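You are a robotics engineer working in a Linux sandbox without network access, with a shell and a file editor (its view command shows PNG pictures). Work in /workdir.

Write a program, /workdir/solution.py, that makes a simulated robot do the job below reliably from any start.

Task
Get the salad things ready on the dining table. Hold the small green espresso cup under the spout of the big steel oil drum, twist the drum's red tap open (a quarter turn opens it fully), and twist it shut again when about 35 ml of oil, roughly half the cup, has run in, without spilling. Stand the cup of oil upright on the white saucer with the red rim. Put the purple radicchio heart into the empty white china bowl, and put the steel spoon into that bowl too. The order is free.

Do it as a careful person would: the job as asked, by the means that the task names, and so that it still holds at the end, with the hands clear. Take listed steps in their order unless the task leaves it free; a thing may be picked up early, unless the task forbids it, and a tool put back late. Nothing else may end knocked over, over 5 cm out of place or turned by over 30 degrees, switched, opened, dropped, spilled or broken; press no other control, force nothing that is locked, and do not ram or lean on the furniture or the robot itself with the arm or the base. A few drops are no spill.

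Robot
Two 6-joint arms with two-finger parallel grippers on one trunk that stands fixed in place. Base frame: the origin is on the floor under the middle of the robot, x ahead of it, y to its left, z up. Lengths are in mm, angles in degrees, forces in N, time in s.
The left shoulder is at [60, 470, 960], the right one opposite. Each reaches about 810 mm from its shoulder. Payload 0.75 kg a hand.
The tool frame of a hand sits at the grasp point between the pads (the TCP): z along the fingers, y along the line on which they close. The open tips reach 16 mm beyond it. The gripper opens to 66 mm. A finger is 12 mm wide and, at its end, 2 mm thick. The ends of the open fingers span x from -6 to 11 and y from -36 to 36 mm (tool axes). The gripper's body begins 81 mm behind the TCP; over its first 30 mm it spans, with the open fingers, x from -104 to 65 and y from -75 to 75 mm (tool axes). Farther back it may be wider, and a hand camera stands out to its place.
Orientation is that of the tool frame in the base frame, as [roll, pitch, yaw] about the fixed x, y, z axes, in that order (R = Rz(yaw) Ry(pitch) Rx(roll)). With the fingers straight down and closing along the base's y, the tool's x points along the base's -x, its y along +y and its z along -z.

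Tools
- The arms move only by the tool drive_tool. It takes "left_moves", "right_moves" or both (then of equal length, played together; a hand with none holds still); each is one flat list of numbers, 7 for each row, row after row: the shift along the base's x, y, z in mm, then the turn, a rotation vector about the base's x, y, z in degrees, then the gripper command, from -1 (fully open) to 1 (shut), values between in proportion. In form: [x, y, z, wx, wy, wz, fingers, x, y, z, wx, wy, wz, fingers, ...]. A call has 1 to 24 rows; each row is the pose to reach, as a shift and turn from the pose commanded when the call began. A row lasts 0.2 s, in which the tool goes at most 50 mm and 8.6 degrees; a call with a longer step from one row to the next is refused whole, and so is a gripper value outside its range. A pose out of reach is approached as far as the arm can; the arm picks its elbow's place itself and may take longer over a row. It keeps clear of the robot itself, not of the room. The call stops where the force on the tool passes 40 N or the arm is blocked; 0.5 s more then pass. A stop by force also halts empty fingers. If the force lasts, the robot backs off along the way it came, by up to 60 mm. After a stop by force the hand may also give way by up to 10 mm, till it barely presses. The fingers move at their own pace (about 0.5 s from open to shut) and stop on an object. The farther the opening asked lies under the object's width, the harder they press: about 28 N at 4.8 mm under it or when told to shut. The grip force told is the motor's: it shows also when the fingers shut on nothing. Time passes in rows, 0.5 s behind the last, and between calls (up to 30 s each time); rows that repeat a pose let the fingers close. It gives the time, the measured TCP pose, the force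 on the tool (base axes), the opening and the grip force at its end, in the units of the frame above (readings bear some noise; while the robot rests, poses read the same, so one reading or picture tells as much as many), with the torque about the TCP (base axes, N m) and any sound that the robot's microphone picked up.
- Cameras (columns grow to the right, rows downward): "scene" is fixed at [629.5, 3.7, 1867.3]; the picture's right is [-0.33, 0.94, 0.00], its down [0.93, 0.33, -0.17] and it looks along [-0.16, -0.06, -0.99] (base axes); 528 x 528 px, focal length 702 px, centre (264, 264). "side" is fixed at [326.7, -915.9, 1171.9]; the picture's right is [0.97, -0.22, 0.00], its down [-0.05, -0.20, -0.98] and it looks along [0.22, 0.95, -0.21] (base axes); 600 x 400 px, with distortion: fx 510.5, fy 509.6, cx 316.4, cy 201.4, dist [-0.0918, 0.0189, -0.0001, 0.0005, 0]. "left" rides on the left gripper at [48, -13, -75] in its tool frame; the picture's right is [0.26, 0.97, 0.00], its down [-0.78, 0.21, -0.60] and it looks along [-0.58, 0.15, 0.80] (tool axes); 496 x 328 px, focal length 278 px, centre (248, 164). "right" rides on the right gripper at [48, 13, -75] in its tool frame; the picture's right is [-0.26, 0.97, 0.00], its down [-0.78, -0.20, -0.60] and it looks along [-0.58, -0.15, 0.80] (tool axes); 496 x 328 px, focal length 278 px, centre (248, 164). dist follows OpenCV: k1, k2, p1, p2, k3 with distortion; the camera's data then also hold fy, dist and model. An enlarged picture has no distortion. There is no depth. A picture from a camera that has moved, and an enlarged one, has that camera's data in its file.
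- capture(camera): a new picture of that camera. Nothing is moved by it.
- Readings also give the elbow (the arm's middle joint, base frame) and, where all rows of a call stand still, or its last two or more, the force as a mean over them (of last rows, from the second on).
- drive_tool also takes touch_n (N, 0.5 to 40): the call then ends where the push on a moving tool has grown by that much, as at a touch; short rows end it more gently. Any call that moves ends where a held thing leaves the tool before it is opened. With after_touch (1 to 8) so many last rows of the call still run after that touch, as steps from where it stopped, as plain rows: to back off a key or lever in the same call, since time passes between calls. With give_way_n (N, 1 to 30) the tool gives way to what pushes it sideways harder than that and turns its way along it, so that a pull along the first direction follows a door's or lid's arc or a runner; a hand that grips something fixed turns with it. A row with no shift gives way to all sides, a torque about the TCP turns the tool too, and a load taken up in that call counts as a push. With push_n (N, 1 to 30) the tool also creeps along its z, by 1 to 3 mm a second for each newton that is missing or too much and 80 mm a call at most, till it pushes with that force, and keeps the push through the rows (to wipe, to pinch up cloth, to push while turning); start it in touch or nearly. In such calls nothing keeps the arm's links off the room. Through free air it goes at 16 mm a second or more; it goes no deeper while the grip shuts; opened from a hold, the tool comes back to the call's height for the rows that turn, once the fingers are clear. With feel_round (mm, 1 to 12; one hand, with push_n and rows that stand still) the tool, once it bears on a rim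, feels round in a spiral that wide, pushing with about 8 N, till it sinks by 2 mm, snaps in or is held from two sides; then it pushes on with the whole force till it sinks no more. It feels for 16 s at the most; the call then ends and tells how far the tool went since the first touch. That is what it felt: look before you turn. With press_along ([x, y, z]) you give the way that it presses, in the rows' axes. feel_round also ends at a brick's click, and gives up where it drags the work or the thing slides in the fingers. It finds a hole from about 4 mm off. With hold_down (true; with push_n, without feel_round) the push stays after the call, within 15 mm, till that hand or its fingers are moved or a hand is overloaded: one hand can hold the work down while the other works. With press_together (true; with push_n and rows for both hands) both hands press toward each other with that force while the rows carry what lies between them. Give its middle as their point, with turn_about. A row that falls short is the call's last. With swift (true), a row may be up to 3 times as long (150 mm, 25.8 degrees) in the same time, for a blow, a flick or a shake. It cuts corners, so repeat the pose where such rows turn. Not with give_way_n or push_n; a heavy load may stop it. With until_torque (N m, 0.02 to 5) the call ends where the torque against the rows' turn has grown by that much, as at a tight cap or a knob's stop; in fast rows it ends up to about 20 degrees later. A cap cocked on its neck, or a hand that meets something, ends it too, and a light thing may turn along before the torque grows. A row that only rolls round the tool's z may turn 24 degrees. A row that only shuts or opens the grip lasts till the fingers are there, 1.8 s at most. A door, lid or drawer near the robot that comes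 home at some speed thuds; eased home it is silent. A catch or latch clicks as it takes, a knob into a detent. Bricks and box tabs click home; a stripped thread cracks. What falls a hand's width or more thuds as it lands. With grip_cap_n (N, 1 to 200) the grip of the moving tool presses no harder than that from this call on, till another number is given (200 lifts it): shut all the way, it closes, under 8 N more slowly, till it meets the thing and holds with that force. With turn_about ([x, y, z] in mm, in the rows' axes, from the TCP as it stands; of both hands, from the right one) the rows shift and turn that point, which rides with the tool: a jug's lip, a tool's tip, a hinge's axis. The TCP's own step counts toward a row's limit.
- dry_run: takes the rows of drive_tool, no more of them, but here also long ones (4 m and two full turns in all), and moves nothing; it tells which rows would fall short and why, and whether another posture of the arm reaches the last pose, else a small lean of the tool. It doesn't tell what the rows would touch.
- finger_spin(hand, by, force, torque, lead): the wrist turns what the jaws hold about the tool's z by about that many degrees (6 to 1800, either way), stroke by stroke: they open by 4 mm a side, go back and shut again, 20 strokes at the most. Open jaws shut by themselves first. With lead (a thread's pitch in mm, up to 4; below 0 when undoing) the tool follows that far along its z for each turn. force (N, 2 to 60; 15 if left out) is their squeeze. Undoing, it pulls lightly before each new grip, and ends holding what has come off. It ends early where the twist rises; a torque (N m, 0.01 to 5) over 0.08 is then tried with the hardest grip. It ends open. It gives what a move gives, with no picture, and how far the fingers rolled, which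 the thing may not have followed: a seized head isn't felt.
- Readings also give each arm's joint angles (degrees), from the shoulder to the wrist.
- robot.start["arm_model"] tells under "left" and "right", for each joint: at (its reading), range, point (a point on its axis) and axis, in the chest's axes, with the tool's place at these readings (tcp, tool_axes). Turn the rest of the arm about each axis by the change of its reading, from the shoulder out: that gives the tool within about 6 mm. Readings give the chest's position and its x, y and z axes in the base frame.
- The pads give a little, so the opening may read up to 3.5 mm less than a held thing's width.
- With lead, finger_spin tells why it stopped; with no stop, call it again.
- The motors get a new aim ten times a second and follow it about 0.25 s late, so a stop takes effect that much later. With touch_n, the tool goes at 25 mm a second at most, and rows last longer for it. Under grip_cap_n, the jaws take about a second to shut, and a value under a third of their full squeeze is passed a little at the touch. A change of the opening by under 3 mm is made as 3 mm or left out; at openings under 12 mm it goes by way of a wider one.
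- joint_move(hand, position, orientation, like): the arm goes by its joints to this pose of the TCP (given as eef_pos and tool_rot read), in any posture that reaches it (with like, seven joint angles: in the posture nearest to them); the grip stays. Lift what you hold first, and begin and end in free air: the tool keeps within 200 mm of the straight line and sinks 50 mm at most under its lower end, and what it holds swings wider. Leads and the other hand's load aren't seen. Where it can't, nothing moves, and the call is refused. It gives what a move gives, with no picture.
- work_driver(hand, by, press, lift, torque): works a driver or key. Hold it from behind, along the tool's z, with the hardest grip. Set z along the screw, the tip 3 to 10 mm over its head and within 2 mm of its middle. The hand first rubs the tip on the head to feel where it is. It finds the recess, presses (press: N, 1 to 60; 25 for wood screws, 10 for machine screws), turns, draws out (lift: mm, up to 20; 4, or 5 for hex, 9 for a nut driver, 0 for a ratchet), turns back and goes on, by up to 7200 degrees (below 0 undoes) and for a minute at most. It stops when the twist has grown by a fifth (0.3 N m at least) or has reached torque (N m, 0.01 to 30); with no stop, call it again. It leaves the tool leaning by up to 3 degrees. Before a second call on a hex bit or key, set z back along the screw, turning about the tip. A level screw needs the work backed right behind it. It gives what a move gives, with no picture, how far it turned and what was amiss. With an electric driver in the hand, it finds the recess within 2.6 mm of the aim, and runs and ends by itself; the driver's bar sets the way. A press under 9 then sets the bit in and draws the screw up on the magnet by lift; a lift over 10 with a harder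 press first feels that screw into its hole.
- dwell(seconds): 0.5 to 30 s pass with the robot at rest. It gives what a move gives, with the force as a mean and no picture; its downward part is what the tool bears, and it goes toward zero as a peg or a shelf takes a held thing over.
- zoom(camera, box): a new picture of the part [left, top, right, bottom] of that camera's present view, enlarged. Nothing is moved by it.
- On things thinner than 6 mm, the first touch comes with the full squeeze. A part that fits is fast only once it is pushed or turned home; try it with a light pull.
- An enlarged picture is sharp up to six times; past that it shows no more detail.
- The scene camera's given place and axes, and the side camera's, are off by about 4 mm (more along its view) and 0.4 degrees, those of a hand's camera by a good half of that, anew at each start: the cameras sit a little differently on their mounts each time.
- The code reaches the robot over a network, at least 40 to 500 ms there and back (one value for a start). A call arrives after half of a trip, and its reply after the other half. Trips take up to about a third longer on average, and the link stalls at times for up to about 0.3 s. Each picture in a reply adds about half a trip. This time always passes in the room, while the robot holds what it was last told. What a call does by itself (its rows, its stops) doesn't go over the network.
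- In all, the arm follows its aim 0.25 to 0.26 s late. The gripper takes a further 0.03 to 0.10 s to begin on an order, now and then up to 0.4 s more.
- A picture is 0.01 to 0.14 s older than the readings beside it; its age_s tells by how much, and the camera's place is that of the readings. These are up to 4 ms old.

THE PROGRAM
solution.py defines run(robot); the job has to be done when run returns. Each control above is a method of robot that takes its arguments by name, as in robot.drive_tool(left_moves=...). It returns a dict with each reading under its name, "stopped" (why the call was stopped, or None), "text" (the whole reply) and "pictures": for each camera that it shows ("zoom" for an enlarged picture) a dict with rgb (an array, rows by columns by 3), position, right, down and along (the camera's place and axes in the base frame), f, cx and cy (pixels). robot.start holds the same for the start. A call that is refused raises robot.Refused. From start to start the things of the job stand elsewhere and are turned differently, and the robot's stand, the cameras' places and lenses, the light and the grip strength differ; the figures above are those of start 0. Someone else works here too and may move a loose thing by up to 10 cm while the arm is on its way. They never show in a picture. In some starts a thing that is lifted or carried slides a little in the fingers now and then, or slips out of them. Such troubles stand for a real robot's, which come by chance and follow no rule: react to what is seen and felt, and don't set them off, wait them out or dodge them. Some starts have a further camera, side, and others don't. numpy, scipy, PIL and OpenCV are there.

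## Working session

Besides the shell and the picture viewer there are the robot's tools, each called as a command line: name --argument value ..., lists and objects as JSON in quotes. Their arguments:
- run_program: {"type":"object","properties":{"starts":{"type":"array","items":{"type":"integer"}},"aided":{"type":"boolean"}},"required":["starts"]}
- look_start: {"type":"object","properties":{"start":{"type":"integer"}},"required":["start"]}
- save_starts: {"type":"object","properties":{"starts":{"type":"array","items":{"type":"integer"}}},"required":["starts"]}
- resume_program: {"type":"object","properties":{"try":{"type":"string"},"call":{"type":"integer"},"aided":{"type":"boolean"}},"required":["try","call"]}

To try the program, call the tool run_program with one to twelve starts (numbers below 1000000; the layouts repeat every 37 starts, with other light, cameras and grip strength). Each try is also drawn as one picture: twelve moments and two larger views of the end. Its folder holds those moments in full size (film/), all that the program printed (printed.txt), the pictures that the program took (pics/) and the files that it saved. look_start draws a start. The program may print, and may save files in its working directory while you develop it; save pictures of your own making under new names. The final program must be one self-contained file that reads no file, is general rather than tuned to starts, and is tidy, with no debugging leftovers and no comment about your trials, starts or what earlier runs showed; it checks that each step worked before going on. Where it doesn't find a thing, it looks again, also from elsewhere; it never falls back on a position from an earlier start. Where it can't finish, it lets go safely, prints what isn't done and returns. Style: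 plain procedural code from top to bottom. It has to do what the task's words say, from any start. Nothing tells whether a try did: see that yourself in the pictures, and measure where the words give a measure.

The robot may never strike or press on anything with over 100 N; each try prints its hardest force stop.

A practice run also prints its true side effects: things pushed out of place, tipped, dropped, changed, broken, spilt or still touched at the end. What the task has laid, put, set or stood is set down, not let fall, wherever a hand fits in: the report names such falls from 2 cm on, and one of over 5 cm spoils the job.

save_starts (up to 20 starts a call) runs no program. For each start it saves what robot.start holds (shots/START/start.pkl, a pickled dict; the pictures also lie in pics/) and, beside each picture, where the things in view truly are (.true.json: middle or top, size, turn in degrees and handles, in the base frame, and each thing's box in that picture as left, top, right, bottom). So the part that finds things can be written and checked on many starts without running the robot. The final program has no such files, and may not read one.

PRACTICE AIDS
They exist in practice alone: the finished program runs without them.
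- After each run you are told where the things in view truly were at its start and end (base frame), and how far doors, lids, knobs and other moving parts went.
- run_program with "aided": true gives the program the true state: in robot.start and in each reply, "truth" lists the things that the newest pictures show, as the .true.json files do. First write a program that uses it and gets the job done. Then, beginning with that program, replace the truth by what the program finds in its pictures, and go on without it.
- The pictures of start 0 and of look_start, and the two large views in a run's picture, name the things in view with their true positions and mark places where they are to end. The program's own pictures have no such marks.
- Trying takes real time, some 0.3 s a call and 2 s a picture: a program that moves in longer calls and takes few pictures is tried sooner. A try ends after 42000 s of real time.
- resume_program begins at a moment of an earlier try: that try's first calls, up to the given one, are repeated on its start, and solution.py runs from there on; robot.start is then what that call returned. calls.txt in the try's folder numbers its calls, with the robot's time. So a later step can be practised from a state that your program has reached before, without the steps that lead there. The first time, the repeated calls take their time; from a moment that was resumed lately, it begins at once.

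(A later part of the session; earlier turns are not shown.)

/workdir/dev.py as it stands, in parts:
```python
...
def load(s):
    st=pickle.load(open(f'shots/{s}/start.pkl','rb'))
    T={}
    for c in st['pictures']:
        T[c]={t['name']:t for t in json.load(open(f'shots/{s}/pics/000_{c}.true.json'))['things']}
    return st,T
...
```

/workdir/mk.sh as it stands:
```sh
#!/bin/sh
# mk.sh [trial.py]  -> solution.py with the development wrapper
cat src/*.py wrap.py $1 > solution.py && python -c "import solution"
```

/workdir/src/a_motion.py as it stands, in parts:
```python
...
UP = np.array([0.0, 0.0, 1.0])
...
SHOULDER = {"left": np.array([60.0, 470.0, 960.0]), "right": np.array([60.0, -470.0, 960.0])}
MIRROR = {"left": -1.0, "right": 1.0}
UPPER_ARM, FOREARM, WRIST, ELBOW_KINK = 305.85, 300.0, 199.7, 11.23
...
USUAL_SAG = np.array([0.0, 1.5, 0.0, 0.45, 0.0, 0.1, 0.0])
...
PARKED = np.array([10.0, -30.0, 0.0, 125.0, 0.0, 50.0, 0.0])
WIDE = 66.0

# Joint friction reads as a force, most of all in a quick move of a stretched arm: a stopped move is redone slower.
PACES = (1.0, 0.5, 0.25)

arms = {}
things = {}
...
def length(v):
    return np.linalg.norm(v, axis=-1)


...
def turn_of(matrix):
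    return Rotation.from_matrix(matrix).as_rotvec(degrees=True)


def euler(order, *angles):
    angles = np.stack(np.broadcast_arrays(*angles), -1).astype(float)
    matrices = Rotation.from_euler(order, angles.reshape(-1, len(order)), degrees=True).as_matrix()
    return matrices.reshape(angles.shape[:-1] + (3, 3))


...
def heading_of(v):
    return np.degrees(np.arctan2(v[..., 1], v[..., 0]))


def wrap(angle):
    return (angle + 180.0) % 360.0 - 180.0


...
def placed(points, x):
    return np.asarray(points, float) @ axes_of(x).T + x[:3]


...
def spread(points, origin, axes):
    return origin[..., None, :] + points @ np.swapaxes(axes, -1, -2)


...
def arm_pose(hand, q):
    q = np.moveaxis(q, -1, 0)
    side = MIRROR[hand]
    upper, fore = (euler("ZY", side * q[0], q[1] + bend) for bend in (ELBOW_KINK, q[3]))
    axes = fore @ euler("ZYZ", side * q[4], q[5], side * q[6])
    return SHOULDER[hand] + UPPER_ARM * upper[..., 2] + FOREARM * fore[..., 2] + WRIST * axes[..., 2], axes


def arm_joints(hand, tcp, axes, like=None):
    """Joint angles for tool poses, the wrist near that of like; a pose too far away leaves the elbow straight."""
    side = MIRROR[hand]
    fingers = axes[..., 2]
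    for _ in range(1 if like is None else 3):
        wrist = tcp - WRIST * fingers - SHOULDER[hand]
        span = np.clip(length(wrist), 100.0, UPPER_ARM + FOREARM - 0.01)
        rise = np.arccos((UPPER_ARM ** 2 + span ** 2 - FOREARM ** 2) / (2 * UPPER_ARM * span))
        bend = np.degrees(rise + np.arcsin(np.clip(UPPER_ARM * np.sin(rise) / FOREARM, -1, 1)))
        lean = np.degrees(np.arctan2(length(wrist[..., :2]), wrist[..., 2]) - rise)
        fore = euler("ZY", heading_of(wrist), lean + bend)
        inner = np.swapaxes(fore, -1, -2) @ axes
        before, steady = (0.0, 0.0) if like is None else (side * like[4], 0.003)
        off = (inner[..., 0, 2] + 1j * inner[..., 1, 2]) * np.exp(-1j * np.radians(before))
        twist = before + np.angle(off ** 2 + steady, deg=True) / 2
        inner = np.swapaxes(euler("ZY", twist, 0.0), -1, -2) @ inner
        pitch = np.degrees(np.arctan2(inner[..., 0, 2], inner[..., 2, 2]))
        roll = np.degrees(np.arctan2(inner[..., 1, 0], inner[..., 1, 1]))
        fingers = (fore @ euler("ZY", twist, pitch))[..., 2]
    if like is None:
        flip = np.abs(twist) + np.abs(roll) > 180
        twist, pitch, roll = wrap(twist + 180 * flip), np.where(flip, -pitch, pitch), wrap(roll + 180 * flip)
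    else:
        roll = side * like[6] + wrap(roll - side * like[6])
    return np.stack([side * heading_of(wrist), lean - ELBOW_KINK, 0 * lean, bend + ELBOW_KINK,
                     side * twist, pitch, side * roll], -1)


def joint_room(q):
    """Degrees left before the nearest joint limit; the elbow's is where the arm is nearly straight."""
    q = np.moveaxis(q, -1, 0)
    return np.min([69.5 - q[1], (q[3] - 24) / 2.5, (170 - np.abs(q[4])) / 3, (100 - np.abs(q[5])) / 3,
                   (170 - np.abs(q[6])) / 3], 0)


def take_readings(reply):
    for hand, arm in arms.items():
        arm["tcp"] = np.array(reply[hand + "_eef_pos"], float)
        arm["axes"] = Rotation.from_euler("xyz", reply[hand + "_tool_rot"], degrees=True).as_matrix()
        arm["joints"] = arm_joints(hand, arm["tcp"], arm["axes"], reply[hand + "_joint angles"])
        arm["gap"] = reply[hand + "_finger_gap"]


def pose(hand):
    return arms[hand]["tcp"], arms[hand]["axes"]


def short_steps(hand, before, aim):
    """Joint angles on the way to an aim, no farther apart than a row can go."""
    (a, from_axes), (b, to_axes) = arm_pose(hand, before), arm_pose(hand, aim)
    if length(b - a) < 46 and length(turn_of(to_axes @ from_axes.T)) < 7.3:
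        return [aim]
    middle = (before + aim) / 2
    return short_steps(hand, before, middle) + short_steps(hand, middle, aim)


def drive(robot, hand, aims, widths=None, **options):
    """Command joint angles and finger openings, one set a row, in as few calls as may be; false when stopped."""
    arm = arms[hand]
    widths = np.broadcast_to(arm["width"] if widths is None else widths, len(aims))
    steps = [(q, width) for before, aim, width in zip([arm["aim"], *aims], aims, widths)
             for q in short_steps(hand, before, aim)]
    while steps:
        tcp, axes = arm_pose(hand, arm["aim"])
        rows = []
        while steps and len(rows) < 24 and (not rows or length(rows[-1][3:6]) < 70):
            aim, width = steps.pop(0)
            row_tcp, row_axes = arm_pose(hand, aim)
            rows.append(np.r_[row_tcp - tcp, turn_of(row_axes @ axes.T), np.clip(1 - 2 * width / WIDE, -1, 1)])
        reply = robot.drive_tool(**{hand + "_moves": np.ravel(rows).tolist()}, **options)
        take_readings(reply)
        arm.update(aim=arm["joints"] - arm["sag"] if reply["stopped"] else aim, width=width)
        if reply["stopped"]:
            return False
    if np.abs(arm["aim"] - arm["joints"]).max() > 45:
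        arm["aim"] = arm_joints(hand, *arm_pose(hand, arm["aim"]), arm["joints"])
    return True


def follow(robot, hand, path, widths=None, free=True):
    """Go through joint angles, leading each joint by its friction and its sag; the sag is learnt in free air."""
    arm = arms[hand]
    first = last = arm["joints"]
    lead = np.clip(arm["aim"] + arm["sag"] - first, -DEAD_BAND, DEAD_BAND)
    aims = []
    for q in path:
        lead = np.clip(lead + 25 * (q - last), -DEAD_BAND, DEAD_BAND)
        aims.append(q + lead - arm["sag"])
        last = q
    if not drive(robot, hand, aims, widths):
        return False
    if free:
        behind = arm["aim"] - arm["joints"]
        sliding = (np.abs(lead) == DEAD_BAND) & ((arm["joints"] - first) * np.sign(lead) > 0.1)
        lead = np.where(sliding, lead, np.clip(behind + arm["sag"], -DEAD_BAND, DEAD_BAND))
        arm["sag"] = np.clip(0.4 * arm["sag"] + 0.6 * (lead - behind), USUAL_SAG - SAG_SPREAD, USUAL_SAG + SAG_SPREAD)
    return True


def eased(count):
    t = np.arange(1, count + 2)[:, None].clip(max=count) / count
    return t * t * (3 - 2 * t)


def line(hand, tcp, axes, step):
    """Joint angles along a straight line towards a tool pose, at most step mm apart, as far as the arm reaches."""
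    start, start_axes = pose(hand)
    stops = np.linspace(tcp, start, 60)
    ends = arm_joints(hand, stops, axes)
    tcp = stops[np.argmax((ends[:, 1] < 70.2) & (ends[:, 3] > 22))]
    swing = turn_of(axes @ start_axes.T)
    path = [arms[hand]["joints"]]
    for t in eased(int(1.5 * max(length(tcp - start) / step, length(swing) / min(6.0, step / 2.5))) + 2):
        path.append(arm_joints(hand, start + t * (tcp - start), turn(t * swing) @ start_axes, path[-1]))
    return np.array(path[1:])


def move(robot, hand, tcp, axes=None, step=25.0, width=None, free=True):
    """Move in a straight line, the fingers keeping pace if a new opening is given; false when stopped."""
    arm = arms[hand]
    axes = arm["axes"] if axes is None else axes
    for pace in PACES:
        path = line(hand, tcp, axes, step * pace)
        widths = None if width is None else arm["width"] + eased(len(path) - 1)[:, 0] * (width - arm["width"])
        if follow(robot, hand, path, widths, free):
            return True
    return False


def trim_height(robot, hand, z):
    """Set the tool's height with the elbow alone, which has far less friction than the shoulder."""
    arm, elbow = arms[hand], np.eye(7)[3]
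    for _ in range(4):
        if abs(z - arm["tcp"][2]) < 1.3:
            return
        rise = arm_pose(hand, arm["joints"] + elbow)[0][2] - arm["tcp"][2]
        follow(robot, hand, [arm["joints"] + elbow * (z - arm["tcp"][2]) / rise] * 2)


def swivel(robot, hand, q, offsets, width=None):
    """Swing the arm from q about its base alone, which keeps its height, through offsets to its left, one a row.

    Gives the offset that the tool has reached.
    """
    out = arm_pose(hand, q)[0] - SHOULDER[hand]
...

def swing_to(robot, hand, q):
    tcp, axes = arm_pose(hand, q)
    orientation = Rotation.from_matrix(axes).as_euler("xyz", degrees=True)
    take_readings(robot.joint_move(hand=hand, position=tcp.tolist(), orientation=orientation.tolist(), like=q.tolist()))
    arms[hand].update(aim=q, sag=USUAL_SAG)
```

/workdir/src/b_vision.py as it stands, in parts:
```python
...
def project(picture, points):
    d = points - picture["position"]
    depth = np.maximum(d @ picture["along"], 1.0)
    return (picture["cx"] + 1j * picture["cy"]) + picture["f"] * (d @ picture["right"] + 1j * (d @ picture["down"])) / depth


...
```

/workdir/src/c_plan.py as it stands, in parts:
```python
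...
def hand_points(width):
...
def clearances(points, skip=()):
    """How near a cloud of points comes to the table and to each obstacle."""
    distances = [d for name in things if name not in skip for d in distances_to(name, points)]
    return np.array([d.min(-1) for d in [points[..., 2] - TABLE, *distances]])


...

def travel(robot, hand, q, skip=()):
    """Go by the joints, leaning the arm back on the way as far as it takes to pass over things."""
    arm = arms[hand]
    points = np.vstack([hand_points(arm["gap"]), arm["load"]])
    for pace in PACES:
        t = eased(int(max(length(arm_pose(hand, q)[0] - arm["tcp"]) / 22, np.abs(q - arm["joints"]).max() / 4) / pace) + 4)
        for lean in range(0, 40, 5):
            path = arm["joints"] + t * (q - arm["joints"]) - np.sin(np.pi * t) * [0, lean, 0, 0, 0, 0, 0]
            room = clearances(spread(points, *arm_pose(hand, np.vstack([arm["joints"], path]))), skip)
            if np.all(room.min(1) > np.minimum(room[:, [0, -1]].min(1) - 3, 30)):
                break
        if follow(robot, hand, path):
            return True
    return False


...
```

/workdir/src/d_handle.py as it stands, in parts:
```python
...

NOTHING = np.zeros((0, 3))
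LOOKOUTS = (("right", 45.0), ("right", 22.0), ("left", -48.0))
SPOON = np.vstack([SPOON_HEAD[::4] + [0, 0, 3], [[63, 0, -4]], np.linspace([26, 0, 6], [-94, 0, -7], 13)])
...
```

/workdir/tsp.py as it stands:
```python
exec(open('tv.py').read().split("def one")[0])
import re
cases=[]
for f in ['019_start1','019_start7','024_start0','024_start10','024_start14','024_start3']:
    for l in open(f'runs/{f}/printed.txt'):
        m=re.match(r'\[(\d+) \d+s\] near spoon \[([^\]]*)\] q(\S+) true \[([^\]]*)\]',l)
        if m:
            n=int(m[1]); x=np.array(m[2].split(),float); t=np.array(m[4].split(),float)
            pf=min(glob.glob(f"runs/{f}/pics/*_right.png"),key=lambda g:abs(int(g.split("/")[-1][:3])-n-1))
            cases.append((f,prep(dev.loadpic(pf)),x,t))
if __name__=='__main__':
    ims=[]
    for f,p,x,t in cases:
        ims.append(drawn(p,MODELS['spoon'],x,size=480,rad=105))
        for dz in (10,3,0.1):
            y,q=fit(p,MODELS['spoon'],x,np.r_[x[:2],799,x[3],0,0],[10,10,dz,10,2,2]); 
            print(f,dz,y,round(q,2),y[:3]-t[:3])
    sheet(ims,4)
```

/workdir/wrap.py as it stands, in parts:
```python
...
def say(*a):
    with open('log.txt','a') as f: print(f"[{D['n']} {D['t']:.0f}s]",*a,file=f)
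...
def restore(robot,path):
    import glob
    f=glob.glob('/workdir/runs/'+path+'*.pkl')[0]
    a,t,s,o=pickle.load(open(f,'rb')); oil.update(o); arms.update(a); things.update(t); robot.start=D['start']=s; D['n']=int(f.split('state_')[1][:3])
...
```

```bash
cd /workdir && cp -r src old/src_026 && python - <<'EOF'
import pickle
s=pickle.load(open('shots/3/start.pkl','rb'))
for j in s['arm_model']['right']['joints'] if 'joints' in s['arm_model']['right'] else s['arm_model']['right'].items(): print(j)
EOF
cat tsp2.py tv.py | head -90
```

```text
('at', [50.13, 7.77, 0.0, 71.43, 0.0, 101.4, 50.04])
('range', [[-175.0, 175.0], [-104.0, 70.0], [0.0, 0.0], [2.0, 178.0], [-175.0, 175.0], [-105.0, 126.0], [-175.0, 175.0]])
('point', [[60.0, -470.0, -48.1], [60.0, -470.0, 0.0], [60.0, -470.0, 0.0], [123.8, -393.6, 289.2], [249.8, -242.8, 326.7], [312.7, -167.4, 345.4], [312.0, -168.3, 240.7]])
('axis', [[0.0, 0.0, 1.0], [-0.7675, 0.6411, 0.0], [0.0, 0.0, 0.0], [-0.7675, 0.6411, 0.0], [0.6297, 0.7539, 0.1875], [-0.7675, 0.6411, -0.0001], [-0.0067, -0.0081, -0.9999]])
('slides', [False, False, False, False, False, False, False])
('tcp', [311.5, -169.1, 145.7])
('tool_axes', [[-1.0, -0.0007, 0.0059], [-0.0008, 1.0, -0.0081], [-0.0059, -0.0081, -1.0]])
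exec(open('tsp.py').read().split("if __name__")[0])
ims=[]
rng=np.random.default_rng(0)
for f,p,x,t in cases:
    for k in range(4):
        g=upright(np.r_[t[:2]+rng.uniform(-14,14,2),799],t[3]+rng.uniform(-2,2))
        t0=time.time(); y,q=find_near(p,MODELS['spoon'],g,35.); print(f,y,round(q,2),y[:3]-t[:3],round(time.time()-t0,2))
    ims.append(drawn(p,MODELS['spoon'],y,size=400,rad=125))
sheet(ims,4)
import glob
for f in sorted(glob.glob('src/*.py')): exec(open(f).read())
import dev,time,sys
from PIL import Image
np.set_printoptions(precision=1,suppress=True,linewidth=200)
NAMES={'cup':'espresso cup','saucer':'saucer','radicchio':'radicchio heart','bowl':'china bowl','spoon':'spoon','lever':'oil tap'}
def true_pose(T,n):
    t=T.get(NAMES[n])
    if t is None: return None
    c=np.array(t['centre'],float); yaw=t.get('yaw',0)
    if n=='cup': c=c-11*level(yaw)
    if n=='saucer': c[2]=803
    if n=='bowl': c[2]=864
    if n=='radicchio': yaw+=90
    if n=='lever': c=np.array([*t['pivot'][:2],904.]); yaw=225+t['now']
    return upright(c,yaw)
def layout(s):
    st,T=dev.load(s); T={**T.get('side',{}),**T['scene']}; things.clear()
    for n in MODELS:
        t=true_pose(T,n); things[n]=t if t is not None else upright([679,71,904],225)
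def prep(p):
    p=dict(p)
    for k in ('position','right','down','along'): p[k]=np.array(p[k],float)
    p['seen']=np.ones(p['rgb'].shape[:2],bool); return p
def drawn(p,model,x,size=240,rad=None):
    rad=rad or size_of(model)+20
    v=facing(p,x[:3],rad,2*rad/size); im=np.clip(v['rgb'],0,255).astype(np.uint8); im[~v['seen']]=im[~v['seen']]//2+np.uint8([0,0,90])
    for a in project(v,placed(contour(v,model,x)[0],x)): cv2.circle(im,(int(a.real),int(a.imag)),1,(0,255,255),-1)
    return cv2.resize(im,(size,size))
def sheet(ims,cols,path='/tmp/m.png'):
    ims=ims+[0*ims[0]]*(-len(ims)%cols)
    Image.fromarray(np.vstack([np.hstack(ims[i:i+cols]) for i in range(0,len(ims),cols)])).save(path)
def one(s):
    st,T=dev.load(s); p=prep(st['pictures']['scene']); out=f'{s:2d} '; bad=[]; things.clear()
    for n in ['lever','bowl','saucer','radicchio','cup','spoon']:
        t=true_pose(T['scene'],n); out+=f'| {n[:3]} '
        for k,(x,q) in enumerate(search_table(p,n)):
            e=x[:2]-t[:2] if t is not None else np.zeros(2)
            out+=f'{q:.2f}'+('* ' if length(e)<22 else ' ')
            if length(e)<22: things.setdefault(n,x)
            if k==0 and length(e)>22: bad.append(drawn(p,MODELS[n],x))
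    return out,bad
if __name__=='__main__':
    from multiprocessing import Pool
    t0=time.time(); R=Pool(2).map(one,range(27))
    for o,b in R: print(o)
    print(time.time()-t0); B=sum([b for o,b in R],[])
    if B: sheet(B[:24],6)
```

```bash
cd /workdir && python - <<'EOF'
s=open('src/a_motion.py').read()
a=s.index("def arm_joints("); b=s.index("def joint_room(")
s=s[:a]+'''def reach_with(hand, point, wrist, hand_length=WRIST):
    """Joint angles that put the tool on a point with the given wrist angles; too far away leaves the elbow straight."""
    side, to = MIRROR[hand], point - SHOULDER[hand]
    x, y, z = np.moveaxis(FOREARM * UP + hand_length * euler("ZY", side * wrist[..., 0], wrist[..., 1])[..., 2], -1, 0)
    out, link = np.sqrt(np.maximum(length(to[..., :2]) ** 2 - y ** 2, 1.0)), np.hypot(x, z)
    bend = np.arccos(np.clip((out ** 2 + to[..., 2] ** 2 - UPPER_ARM ** 2 - link ** 2) / (2 * UPPER_ARM * link), -1, 1))
    lean = np.arctan2(out, to[..., 2]) - np.arctan2(link * np.sin(bend), UPPER_ARM + link * np.cos(bend))
    upper = np.stack([side * (heading_of(to) - np.degrees(np.arctan2(y, out))), np.degrees(lean) - ELBOW_KINK, 0 * lean,
                      np.degrees(bend - np.arctan2(x, z)) + ELBOW_KINK], -1)
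    return np.concatenate([upper, np.broadcast_to(wrist, upper.shape[:-1] + (3,))], -1)


def wrist_angles(hand, inner, twist):
    """With a twist of the forearm: the wrist angles nearest to a tool frame in the forearm's, and how far they miss."""
    inner = euler("Z", -MIRROR[hand] * twist) @ inner
    pitch, roll = np.arctan2(inner[..., 0, 2], inner[..., 2, 2]), np.arctan2(inner[..., 1, 0], inner[..., 1, 1])
    return np.stack([twist, np.degrees(pitch), MIRROR[hand] * np.degrees(roll)], -1), np.degrees(np.abs(inner[..., 1, 2]))


def arm_joints(hand, tcp, axes):
    """Joint angles for tool poses, with the wrist wound up as little as may be."""
    q = reach_with(hand, tcp - WRIST * axes[..., 2], np.zeros(3), 0.0)
    inner = np.swapaxes(arm_pose(hand, q)[1], -1, -2) @ axes
    twist = MIRROR[hand] * heading_of(inner[..., 2])
    one, other = (wrist_angles(hand, inner, wrap(twist + by))[0] for by in (0.0, 180.0))
    q[..., 4:] = np.where(np.abs(one[..., :1]) + np.abs(one[..., 2:]) > 180, other, one)
    return q


def nearest_joints(hand, tcp, axes, like):
    """Joint angles for a tool pose near like; the orientation gives a little rather than spin a straight wrist."""
    inner = arm_pose(hand, arm_joints(hand, tcp, axes) * [1, 1, 1, 1, 0, 0, 0])[1].T @ axes
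    wrists, miss = wrist_angles(hand, inner, np.arange(-172.0, 172.1, 0.25))
    twist, pitch, roll = wrists.T
    roll = like[4] + like[6] - twist + wrap(twist + roll - like[4] - like[6])
    cost = (miss ** 2 + np.maximum(np.abs(roll) - 172, 0) ** 2 + (0.012 * twist) ** 2 + (0.012 * roll) ** 2
            + ((twist - like[4]) * (0.015 + 0.1 * np.abs(np.sin(np.radians(pitch))))) ** 2)
    return reach_with(hand, tcp, np.c_[twist, pitch, roll.clip(-172, 172)][cost.argmin()])


'''+s[b:]
s=s.replace('''arm["joints"] = arm_joints(hand, arm["tcp"], arm["axes"], reply[hand + "_joint angles"])''','''arm["joints"] = np.array(reply[hand + "_joint angles"], float)''')
s=s.replace('''    if length(b - a) < 46 and length(turn_of(to_axes @ from_axes.T)) < 7.3:''','''    if length(b - a) < 46 and length(turn_of(to_axes @ from_axes.T)) < 7.3 and np.abs(aim - before).max() < 14:''')
a=s.index("def drive("); b=s.index("def follow(")
s=s[:a]+'''def swing_to(robot, hand, q):
    """Let the robot itself go to joint angles; this also settles what it takes to be its commanded pose."""
    tcp, axes = arm_pose(hand, q)
    orientation = Rotation.from_matrix(axes).as_euler("xyz", degrees=True)
    try:
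        reply = robot.joint_move(hand=hand, position=tcp.tolist(), orientation=orientation.tolist(), like=q.tolist())
    except robot.Refused:
        return
    take_readings(reply)
    arms[hand]["aim"] = arms[hand]["joints"] - arms[hand]["sag"] if reply["stopped"] else q


def drive(robot, hand, aims, widths=None, **options):
    """Command joint angles and finger openings, one set a row, in as few calls as may be; false when cut short."""
    arm = arms[hand]
    aims = np.clip(aims, -JOINT_LIMITS, JOINT_LIMITS)
    widths = np.broadcast_to(arm["width"] if widths is None else widths, len(aims))
    steps = [(q, width) for before, aim, width in zip([arm["aim"], *aims], aims, widths)
             for q in short_steps(hand, before, aim)]
    while steps:
        tcp, axes = arm_pose(hand, arm["aim"])
        rows = []
        while steps and len(rows) < 24 and (not rows or length(rows[-1][3:6]) < 70):
            aim, width = steps.pop(0)
            row_tcp, row_axes = arm_pose(hand, aim)
            rows.append(np.r_[row_tcp - tcp, turn_of(row_axes @ axes.T), np.clip(1 - 2 * width / WIDE, -1, 1)])
        reply = robot.drive_tool(**{hand + "_moves": np.ravel(rows).tolist()}, **options)
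        take_readings(reply)
        arm.update(aim=aim, width=width)
        astray = "out of reach" in reply["text"] or np.abs(aim - arm["joints"]).max() > 60
        if reply["stopped"] or astray:
            arm["aim"] = arm["joints"] - arm["sag"]
            if "left the tool" in (reply["stopped"] or ""):
                arm["load"] = NOTHING
            if not reply["stopped"]:
                swing_to(robot, hand, arm["aim"])
            return False
    return True


'''+s[b:]
a=s.index("def line("); b=s.index("def trim_height(")
s=s[:a]+'''def line(hand, tcp, axes, step):
    """Joint angles along a straight line towards a tool pose, at most step mm apart, as far as the arm reaches."""
    start, start_axes = pose(hand)
    first = arms[hand]["joints"]
    stops = np.linspace(tcp, start, 60)
    ends = arm_joints(hand, stops, axes)
    tcp = stops[np.argmax((ends[:, 1] < 70.0) & (ends[:, 3] > 22))]
    change = nearest_joints(hand, tcp, axes, first) - first
    swing = max(length(turn_of(axes @ start_axes.T)), abs(change[4]) / 3)
    t = eased(int(1.5 * max(length(tcp - start) / step, swing / min(6.0, step / 2.5))) + 2)
    return reach_with(hand, start + t * (tcp - start), (first + t * change)[:, 4:])


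def one_by_one(robot, hand, q):
    """Go some way towards joint angles with shoulder and elbow in turn, the one that lifts the hand first."""
    arm = arms[hand]
    change = (q - arm["joints"]) * min(1.0, 14.0 / max(np.abs(q - arm["joints"])[[1, 3]].max(), 1.0))
    lifting = np.eye(7)[1 if change[1] < change[3] else 3]
    for part in (change * lifting, change * (1 - lifting)):
        drive(robot, hand, [arm["joints"] - arm["sag"]])
        follow(robot, hand, arm["joints"] + eased(14) * part, free=False)


def persist(robot, hand, plan, width=None, free=True):
    """Follow a path that is planned for a pace, the fingers keeping step if a new opening is given.

    Joint friction reads as a force, most of all when shoulder and elbow of a stretched arm move together. So a
    move that is stopped is tried again more slowly, and then with one of these joints at a time.
    """
    arm = arms[hand]
    for pace in (1.0, 0.4, 0.3, 0.3):
        path = plan(pace)
        widths = None if width is None else arm["width"] + eased(len(path) - 1)[:, 0] * (width - arm["width"])
        if follow(robot, hand, path, widths, free):
            return True
        if pace < 1.0 and min(arm["joints"][3], path[-1][3]) < 45:
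            one_by_one(robot, hand, path[-1])
    return False


def move(robot, hand, tcp, axes=None, step=25.0, width=None, free=True):
    axes = arms[hand]["axes"] if axes is None else axes
    return persist(robot, hand, lambda pace: line(hand, tcp, axes, step * pace), width, free)


'''+s[b:]
a=s.index("\n\ndef swing_to(robot, hand, q):\n    tcp, axes")
s=s[:a]
s=s.replace('''WIDE = 66.0

# Joint friction reads as a force, most of all in a quick move of a stretched arm: a stopped move is redone slower.
PACES = (1.0, 0.5, 0.25)
''','''JOINT_LIMITS = np.array([174.0, 69.8, 0.0, 177.0, 174.0, 104.0, 174.0])
WIDE = 66.0
NOTHING = np.zeros((0, 3))
''')
open('src/a_motion.py','w').write(s)

s=open('src/c_plan.py').read()
a=s.index("def travel(")
s=s[:a]+'''def arc_to(hand, q, pace):
    """A path by the joints that leans the arm back on the way, as far as it takes to pass over things."""
    arm = arms[hand]
    points = np.vstack([hand_points(arm["gap"]), arm["load"]])
    t = eased(int(max(length(arm_pose(hand, q)[0] - arm["tcp"]) / 22, np.abs(q - arm["joints"]).max() / 4) / pace) + 4)
    for lean in range(0, 40, 5):
        path = arm["joints"] + t * (q - arm["joints"]) - np.sin(np.pi * t) * [0, lean, 0, 0, 0, 0, 0]
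        room = clearances(spread(points, *arm_pose(hand, np.vstack([arm["joints"], path]))))
        if np.all(room.min(1) > np.minimum(room[:, [0, -1]].min(1) - 3, 30)):
            break
    return path


def travel(robot, hand, q):
    return persist(robot, hand, lambda pace: arc_to(hand, q, pace))


def park(robot, hand):
    if np.abs(arms[hand]["joints"] - PARKED).max() > 6:
        travel(robot, hand, PARKED)
        arms[hand]["sag"] = USUAL_SAG
        swing_to(robot, hand, PARKED)
'''
open('src/c_plan.py','w').write(s)

s=open('src/d_handle.py').read()
s=s.replace("NOTHING = np.zeros((0, 3))\n","")
open('src/d_handle.py','w').write(s)
EOF
grep -n "travel(\|swing_to(\|still_held\|holding(" src/*.py | grep -v "def "
cat > tk.py <<'EOF'
exec(open('tv.py').read().split("def one(s)")[0])
rng=np.random.default_rng(0)
for hand in ('left','right'):
    q=rng.uniform([-30,-30,0,30,-170,-100,-170],[70,69,0,140,170,100,170],(2000,7))
    t,R=arm_pose(hand,q); q2=arm_joints(hand,t,R); t2,R2=arm_pose(hand,q2)
    ok=length((t-WRIST*R[...,2]-SHOULDER[hand])[:,:2])>50
    print(hand,np.abs(t-t2)[ok].max(),np.abs(R-R2)[ok].max(),(np.abs(q2[:,4])+np.abs(q2[:,6])).max())
    q3=reach_with(hand,t,q[:,4:]); print(np.percentile(np.abs(q3-q).max(1),[50,90,99,100]), np.abs(arm_pose(hand,q3)[0]-t).max())
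    E=[]
    t0=time.time()
    for i in range(300):
        like=q[i]+rng.normal(0,8,7); like[4:]=like[4:].clip(-172,172)
        n=nearest_joints(hand,t[i],R[i],like); tt,RR=arm_pose(hand,n)
        E.append((length(tt-t[i]),length(turn_of(RR@R[i].T)),q[i][5],q[i][3]))
    E=np.array(E); print((time.time()-t0)/300,np.percentile(E[:,:2],[50,90,99,100],axis=0).T.round(2).tolist(),E[E[:,1].argsort()[-5:]])
EOF
python tk.py
```

```text
src/a_motion.py:220:                swing_to(robot, hand, arm["aim"])
src/c_plan.py:111:        travel(robot, hand, PARKED)
src/c_plan.py:113:        swing_to(robot, hand, PARKED)
src/d_handle.py:22:    free = [hand for hand in arms if not holding(hand)]
src/d_handle.py:28:        travel(robot, hand, arm_joints(hand, SHOULDER[hand] + 430 * level(heading) + 50 * UP, tool_axes(heading, 90.0)))
src/d_handle.py:53:    travel(robot, hand, arm_joints(hand, tcp - axes @ views[0] + 45 * way_out(axes), axes))
src/d_handle.py:105:    if holding(hand) and still_held(hand):
src/d_handle.py:197:        if not (still_held("right") and travel(robot, "right", arm_joints("right", tcp + 85 * way_out(axes), axes))):
src/e_oil.py:70:    return follow(robot, "left", [upright_at(q, at, axes[2]) for q, at in zip(guesses, tcps)]) and still_held("left")
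src/e_oil.py:74:    return move(robot, "left", pose("left")[0] + by * UP, step=8.0) and still_held("left")
src/e_oil.py:79:    return still_held("left")
src/e_oil.py:94:            and touch_down(robot, "left", 36.0) and still_held("left")):
src/e_oil.py:255:        if oil["ml"] > OIL_ML - 2.5 or oil["seconds"] > 9.0 or not still_held("left") or cup_offset(robot) > 12:
src/e_oil.py:275:        swing_to(robot, "right", arm_joints("right", arm_pose("right", PARKED)[0] + [60, 120, 0], tool_axes(30.0, 25.0, 180.0)))
src/e_oil.py:276:        travel(robot, "right", arm_joints("right", *fork_pose(things["lever"], slant, (40, 40, 60))))
src/e_oil.py:280:        swing_to(robot, "right", PARKED)
src/e_oil.py:323:        if holding("left") or pick_cup(robot):
src/f_run.py:10:        swing_to(robot, hand, PARKED)
src/f_run.py:28:            if holding(hand):
left 4.547473508864641e-13 1.1657341758564144e-15 179.9578522143033
[  0.    0.   20.8 282.1] 0.018569119826963743
0.0005767726898193359 [[0.0, 0.0, 0.0, 0.0], [0.07, 0.25, 22.39, 173.47]] [[  0.    4.8 -56.   33.1]
 [  0.   22.2 -16.9  32. ]
 [  0.   45.3 -61.7  31.7]
 [  0.   64.9  46.3  46.4]
 [  0.  173.5 -93.9  42.2]]
right 4.547473508864641e-13 1.3877787807814457e-15 179.9964230096
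[  0.    0.   18.7 285.6] 0.0033157470822970936
0.000599074363708496 [[0.0, 0.0, 0.0, 0.0], [0.07, 0.24, 16.83, 58.25]] [[  0.    5.4 -99.9  32.8]
 [  0.   16.5 -60.9  47.5]
 [  0.   47.3  64.4  33.1]
 [  0.   53.3 -34.4  35.9]
 [  0.   58.2 -93.7  49.2]]
```

```bash
cd /workdir && ls runs/026_start3/film; ls runs/026_start3/pics | sed -n '60,140p' | grep png | tr '\n' ' '; cat geo.py | head -40
```

```text
00_0s.png
01_7s.png
02_25s.png
03_51s.png
04_74s.png
05_101s.png
06_133s.png
07_166s.png
08_209s.png
09_261s.png
10_326s.png
11_385s.png
091_zoom.png 092_zoom.png 093_zoom.png 094_zoom.png 095_zoom.png 101_left.png 103_left.png 116_zoom.png 125_zoom.png 128_zoom.png 131_right.png 133_right.png 146_zoom.png 157_zoom.png 169_zoom.png 170_right.png 171_zoom.png 172_zoom.png 184_zoom.png 185_right.png 186_zoom.png 187_zoom.png 198_zoom.png 206_zoom.png 217_zoom.png 226_zoom.png 227_right.png 228_zoom.png 232_zoom.png 237_zoom.png 238_zoom.png 250_zoom.png 251_zoom.png 

def hand_boxes(width):
    """The hand as boxes in its tool frame: x range, y range, z range."""
    half = width / 2
    boxes = [((-35, 32), (-74, 74), (-96, -88)), ((-22, 22), (-74, 74), (-90, -66)),
             ((44, 65), (-25, 25), (-94, -72)), ((22, 48), (-14, 14), (-92, -80)),
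             ((-107, -57), (-23, 23), (-135, -95)), ((-60, -25), (-14, 14), (-135, -112)),
             ((-30, 28), (-35, 35), (-220, -96))]
    for xs, near, far, zs in (((-8, 8), 0, 3, (8, 16)), ((-13, 13), 1, 8, (-6, 8)), ((-20, 19), 3, 15, (-24, -6)),
                              ((-29, 27), 6, 24, (-48, -24)), ((-24, 24), 7, 25, (-66, -48))):
        boxes += [(xs, (half + near, half + far), zs), (xs, (-half - far, -half - near), zs)]
    return np.array(boxes, float)


def hand_points(width):
    points = [box_corners(*(np.linspace(a, b, int((b - a) / 32) + 2) for a, b in box)) for box in hand_boxes(width)[:7]]
    for side in (-1, 1):
        corners = finger_corners(width, side)
        points += [corners[:4] + t * (corners[4:] - corners[:4]) for t in (0, 0.15, 0.3, 0.5, 0.75, 1)]
    return np.vstack(points)


def box_distance(points, box):
    box = np.asarray(box, float)
    d = np.abs(points - box.mean(1)) - np.diff(box)[:, 0] / 2
    return np.linalg.norm(np.maximum(d, 0), axis=-1) + np.minimum(d.max(-1), 0)


def post_distance(points, centre, radius, top):
    out, over = np.hypot(points[..., 0] - centre[0], points[..., 1] - centre[1]) - radius, points[..., 2] - top
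    return np.hypot(np.maximum(out, 0), np.maximum(over, 0)) + np.minimum(np.maximum(out, over), 0)


def spread(points, tcp, axes):
    return tcp[..., None, :] + points @ np.swapaxes(axes, -1, -2)


def room_distance(points, tap):
    """Distance to the drum, its block, the fruit bowl and the chair backs; measured from the tap (x along the shut lever)."""
```

```bash
cd /workdir && cat > tr6.py <<'EOF'

def trial(robot):
    s=robot.start
    say(s['text'])
    restore(robot,'026_start3/state_155')
    take_readings(s)
    c=placed([50,-20,-10],things['lever'])
    ims=[]
    def z(cam,centre,rad):
        whole=robot.capture(camera=cam)['pictures'][cam]
        whole={k:np.asarray(whole[k]) for k in ("rgb", "position", "right", "down", "along", "f", "cx", "cy")}
        if rad is None: return whole['rgb']
        m=project(whole,centre); h=whole['f']*rad/((centre-whole['position'])@whole['along'])
        return robot.zoom(camera=cam,box=[int(m.real-h),int(m.imag-h),int(m.real+h),int(m.imag+h)])['pictures']['zoom']['rgb']
    for a in (('scene',c,130),('side',c,130),('left',c,None),('right',c,None),('scene',placed([30,0,0],things['lever']),55),('side',placed([30,0,0],things['lever']),55)):
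        im=np.array(z(*a)); ims.append(cv2.resize(im,(500,500)) if a[2] else np.pad(cv2.resize(im,(500,331)),((0,169),(0,0),(0,0))))
    Image.fromarray(np.vstack([np.hstack(ims[:3]),np.hstack(ims[3:])])).save('views.png')
EOF
./mk.sh tr6.py
```

```text
(no output)
```

resume_program --try "026_start3" --call 179 --aided true

```text
start 3: the program ran to its end; ended at 325 s after 10 calls; force stops 0; side effects: my cup is still touched; oil drum tap is still touched; picture: runs/029_start3/film.png
truly, at the start (base frame, mm): espresso cup middle [531.0, 134.0, 816.0], turned 135.0 degrees; saucer middle [432.0, 53.0, 797.0], turned -125.0 degrees; radicchio heart middle [672.0, -69.0, 816.0], turned 102.0 degrees; china bowl middle [771.0, -219.0, 829.0], turned 135.0 degrees; spoon middle [557.0, -47.0, 799.0], turned 50.0 degrees; oil tap middle [662.0, 54.0, 904.0], turned to 0.0 degrees (shut 0.0, open 90.0)
truly, at the end (base frame, mm): espresso cup middle [669.0, 84.0, 819.0], turned 112.0 degrees; saucer middle [432.0, 53.0, 797.0], turned -125.0 degrees; radicchio heart middle [755.0, -242.0, 823.0], turned 80.0 degrees; china bowl middle [767.0, -222.0, 829.0], turned 135.0 degrees; spoon middle [770.0, -176.0, 846.0], turned -66.0 degrees; oil tap middle [662.0, 58.0, 904.0], turned to 2.9 degrees (shut 0.0, open 90.0); board game box middle [813.0, 209.0, 816.0], turned 135.0 degrees; oil drum middle [788.0, 185.0, 1032.0], turned -45.0 degrees; peach middle [975.0, -31.0, 918.0], turned 40.0 degrees; peach middle [970.0, -109.0, 915.0], turned -85.0 degrees; peach middle [1044.0, 1.0, 917.0], turned 27.0 degrees; peach middle [1003.0, -76.0, 968.0], turned -130.0 degrees; wooden riser middle [1036.0, -74.0, 824.0], turned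 135.0 degrees; oil drum lid middle [813.0, 210.0, 1214.0], turned -45.0 degrees; terracotta bowl middle [1036.0, -74.0, 902.0], turned 147.0 degrees; peach middle [1035.0, -76.0, 901.0], turned -94.0 degrees
truly, parts that move: oil tap turns from 0 (shut) to 90 (open) degrees: 0 at the start, 0 to 11.3 on the way, 2.9 at the end
```

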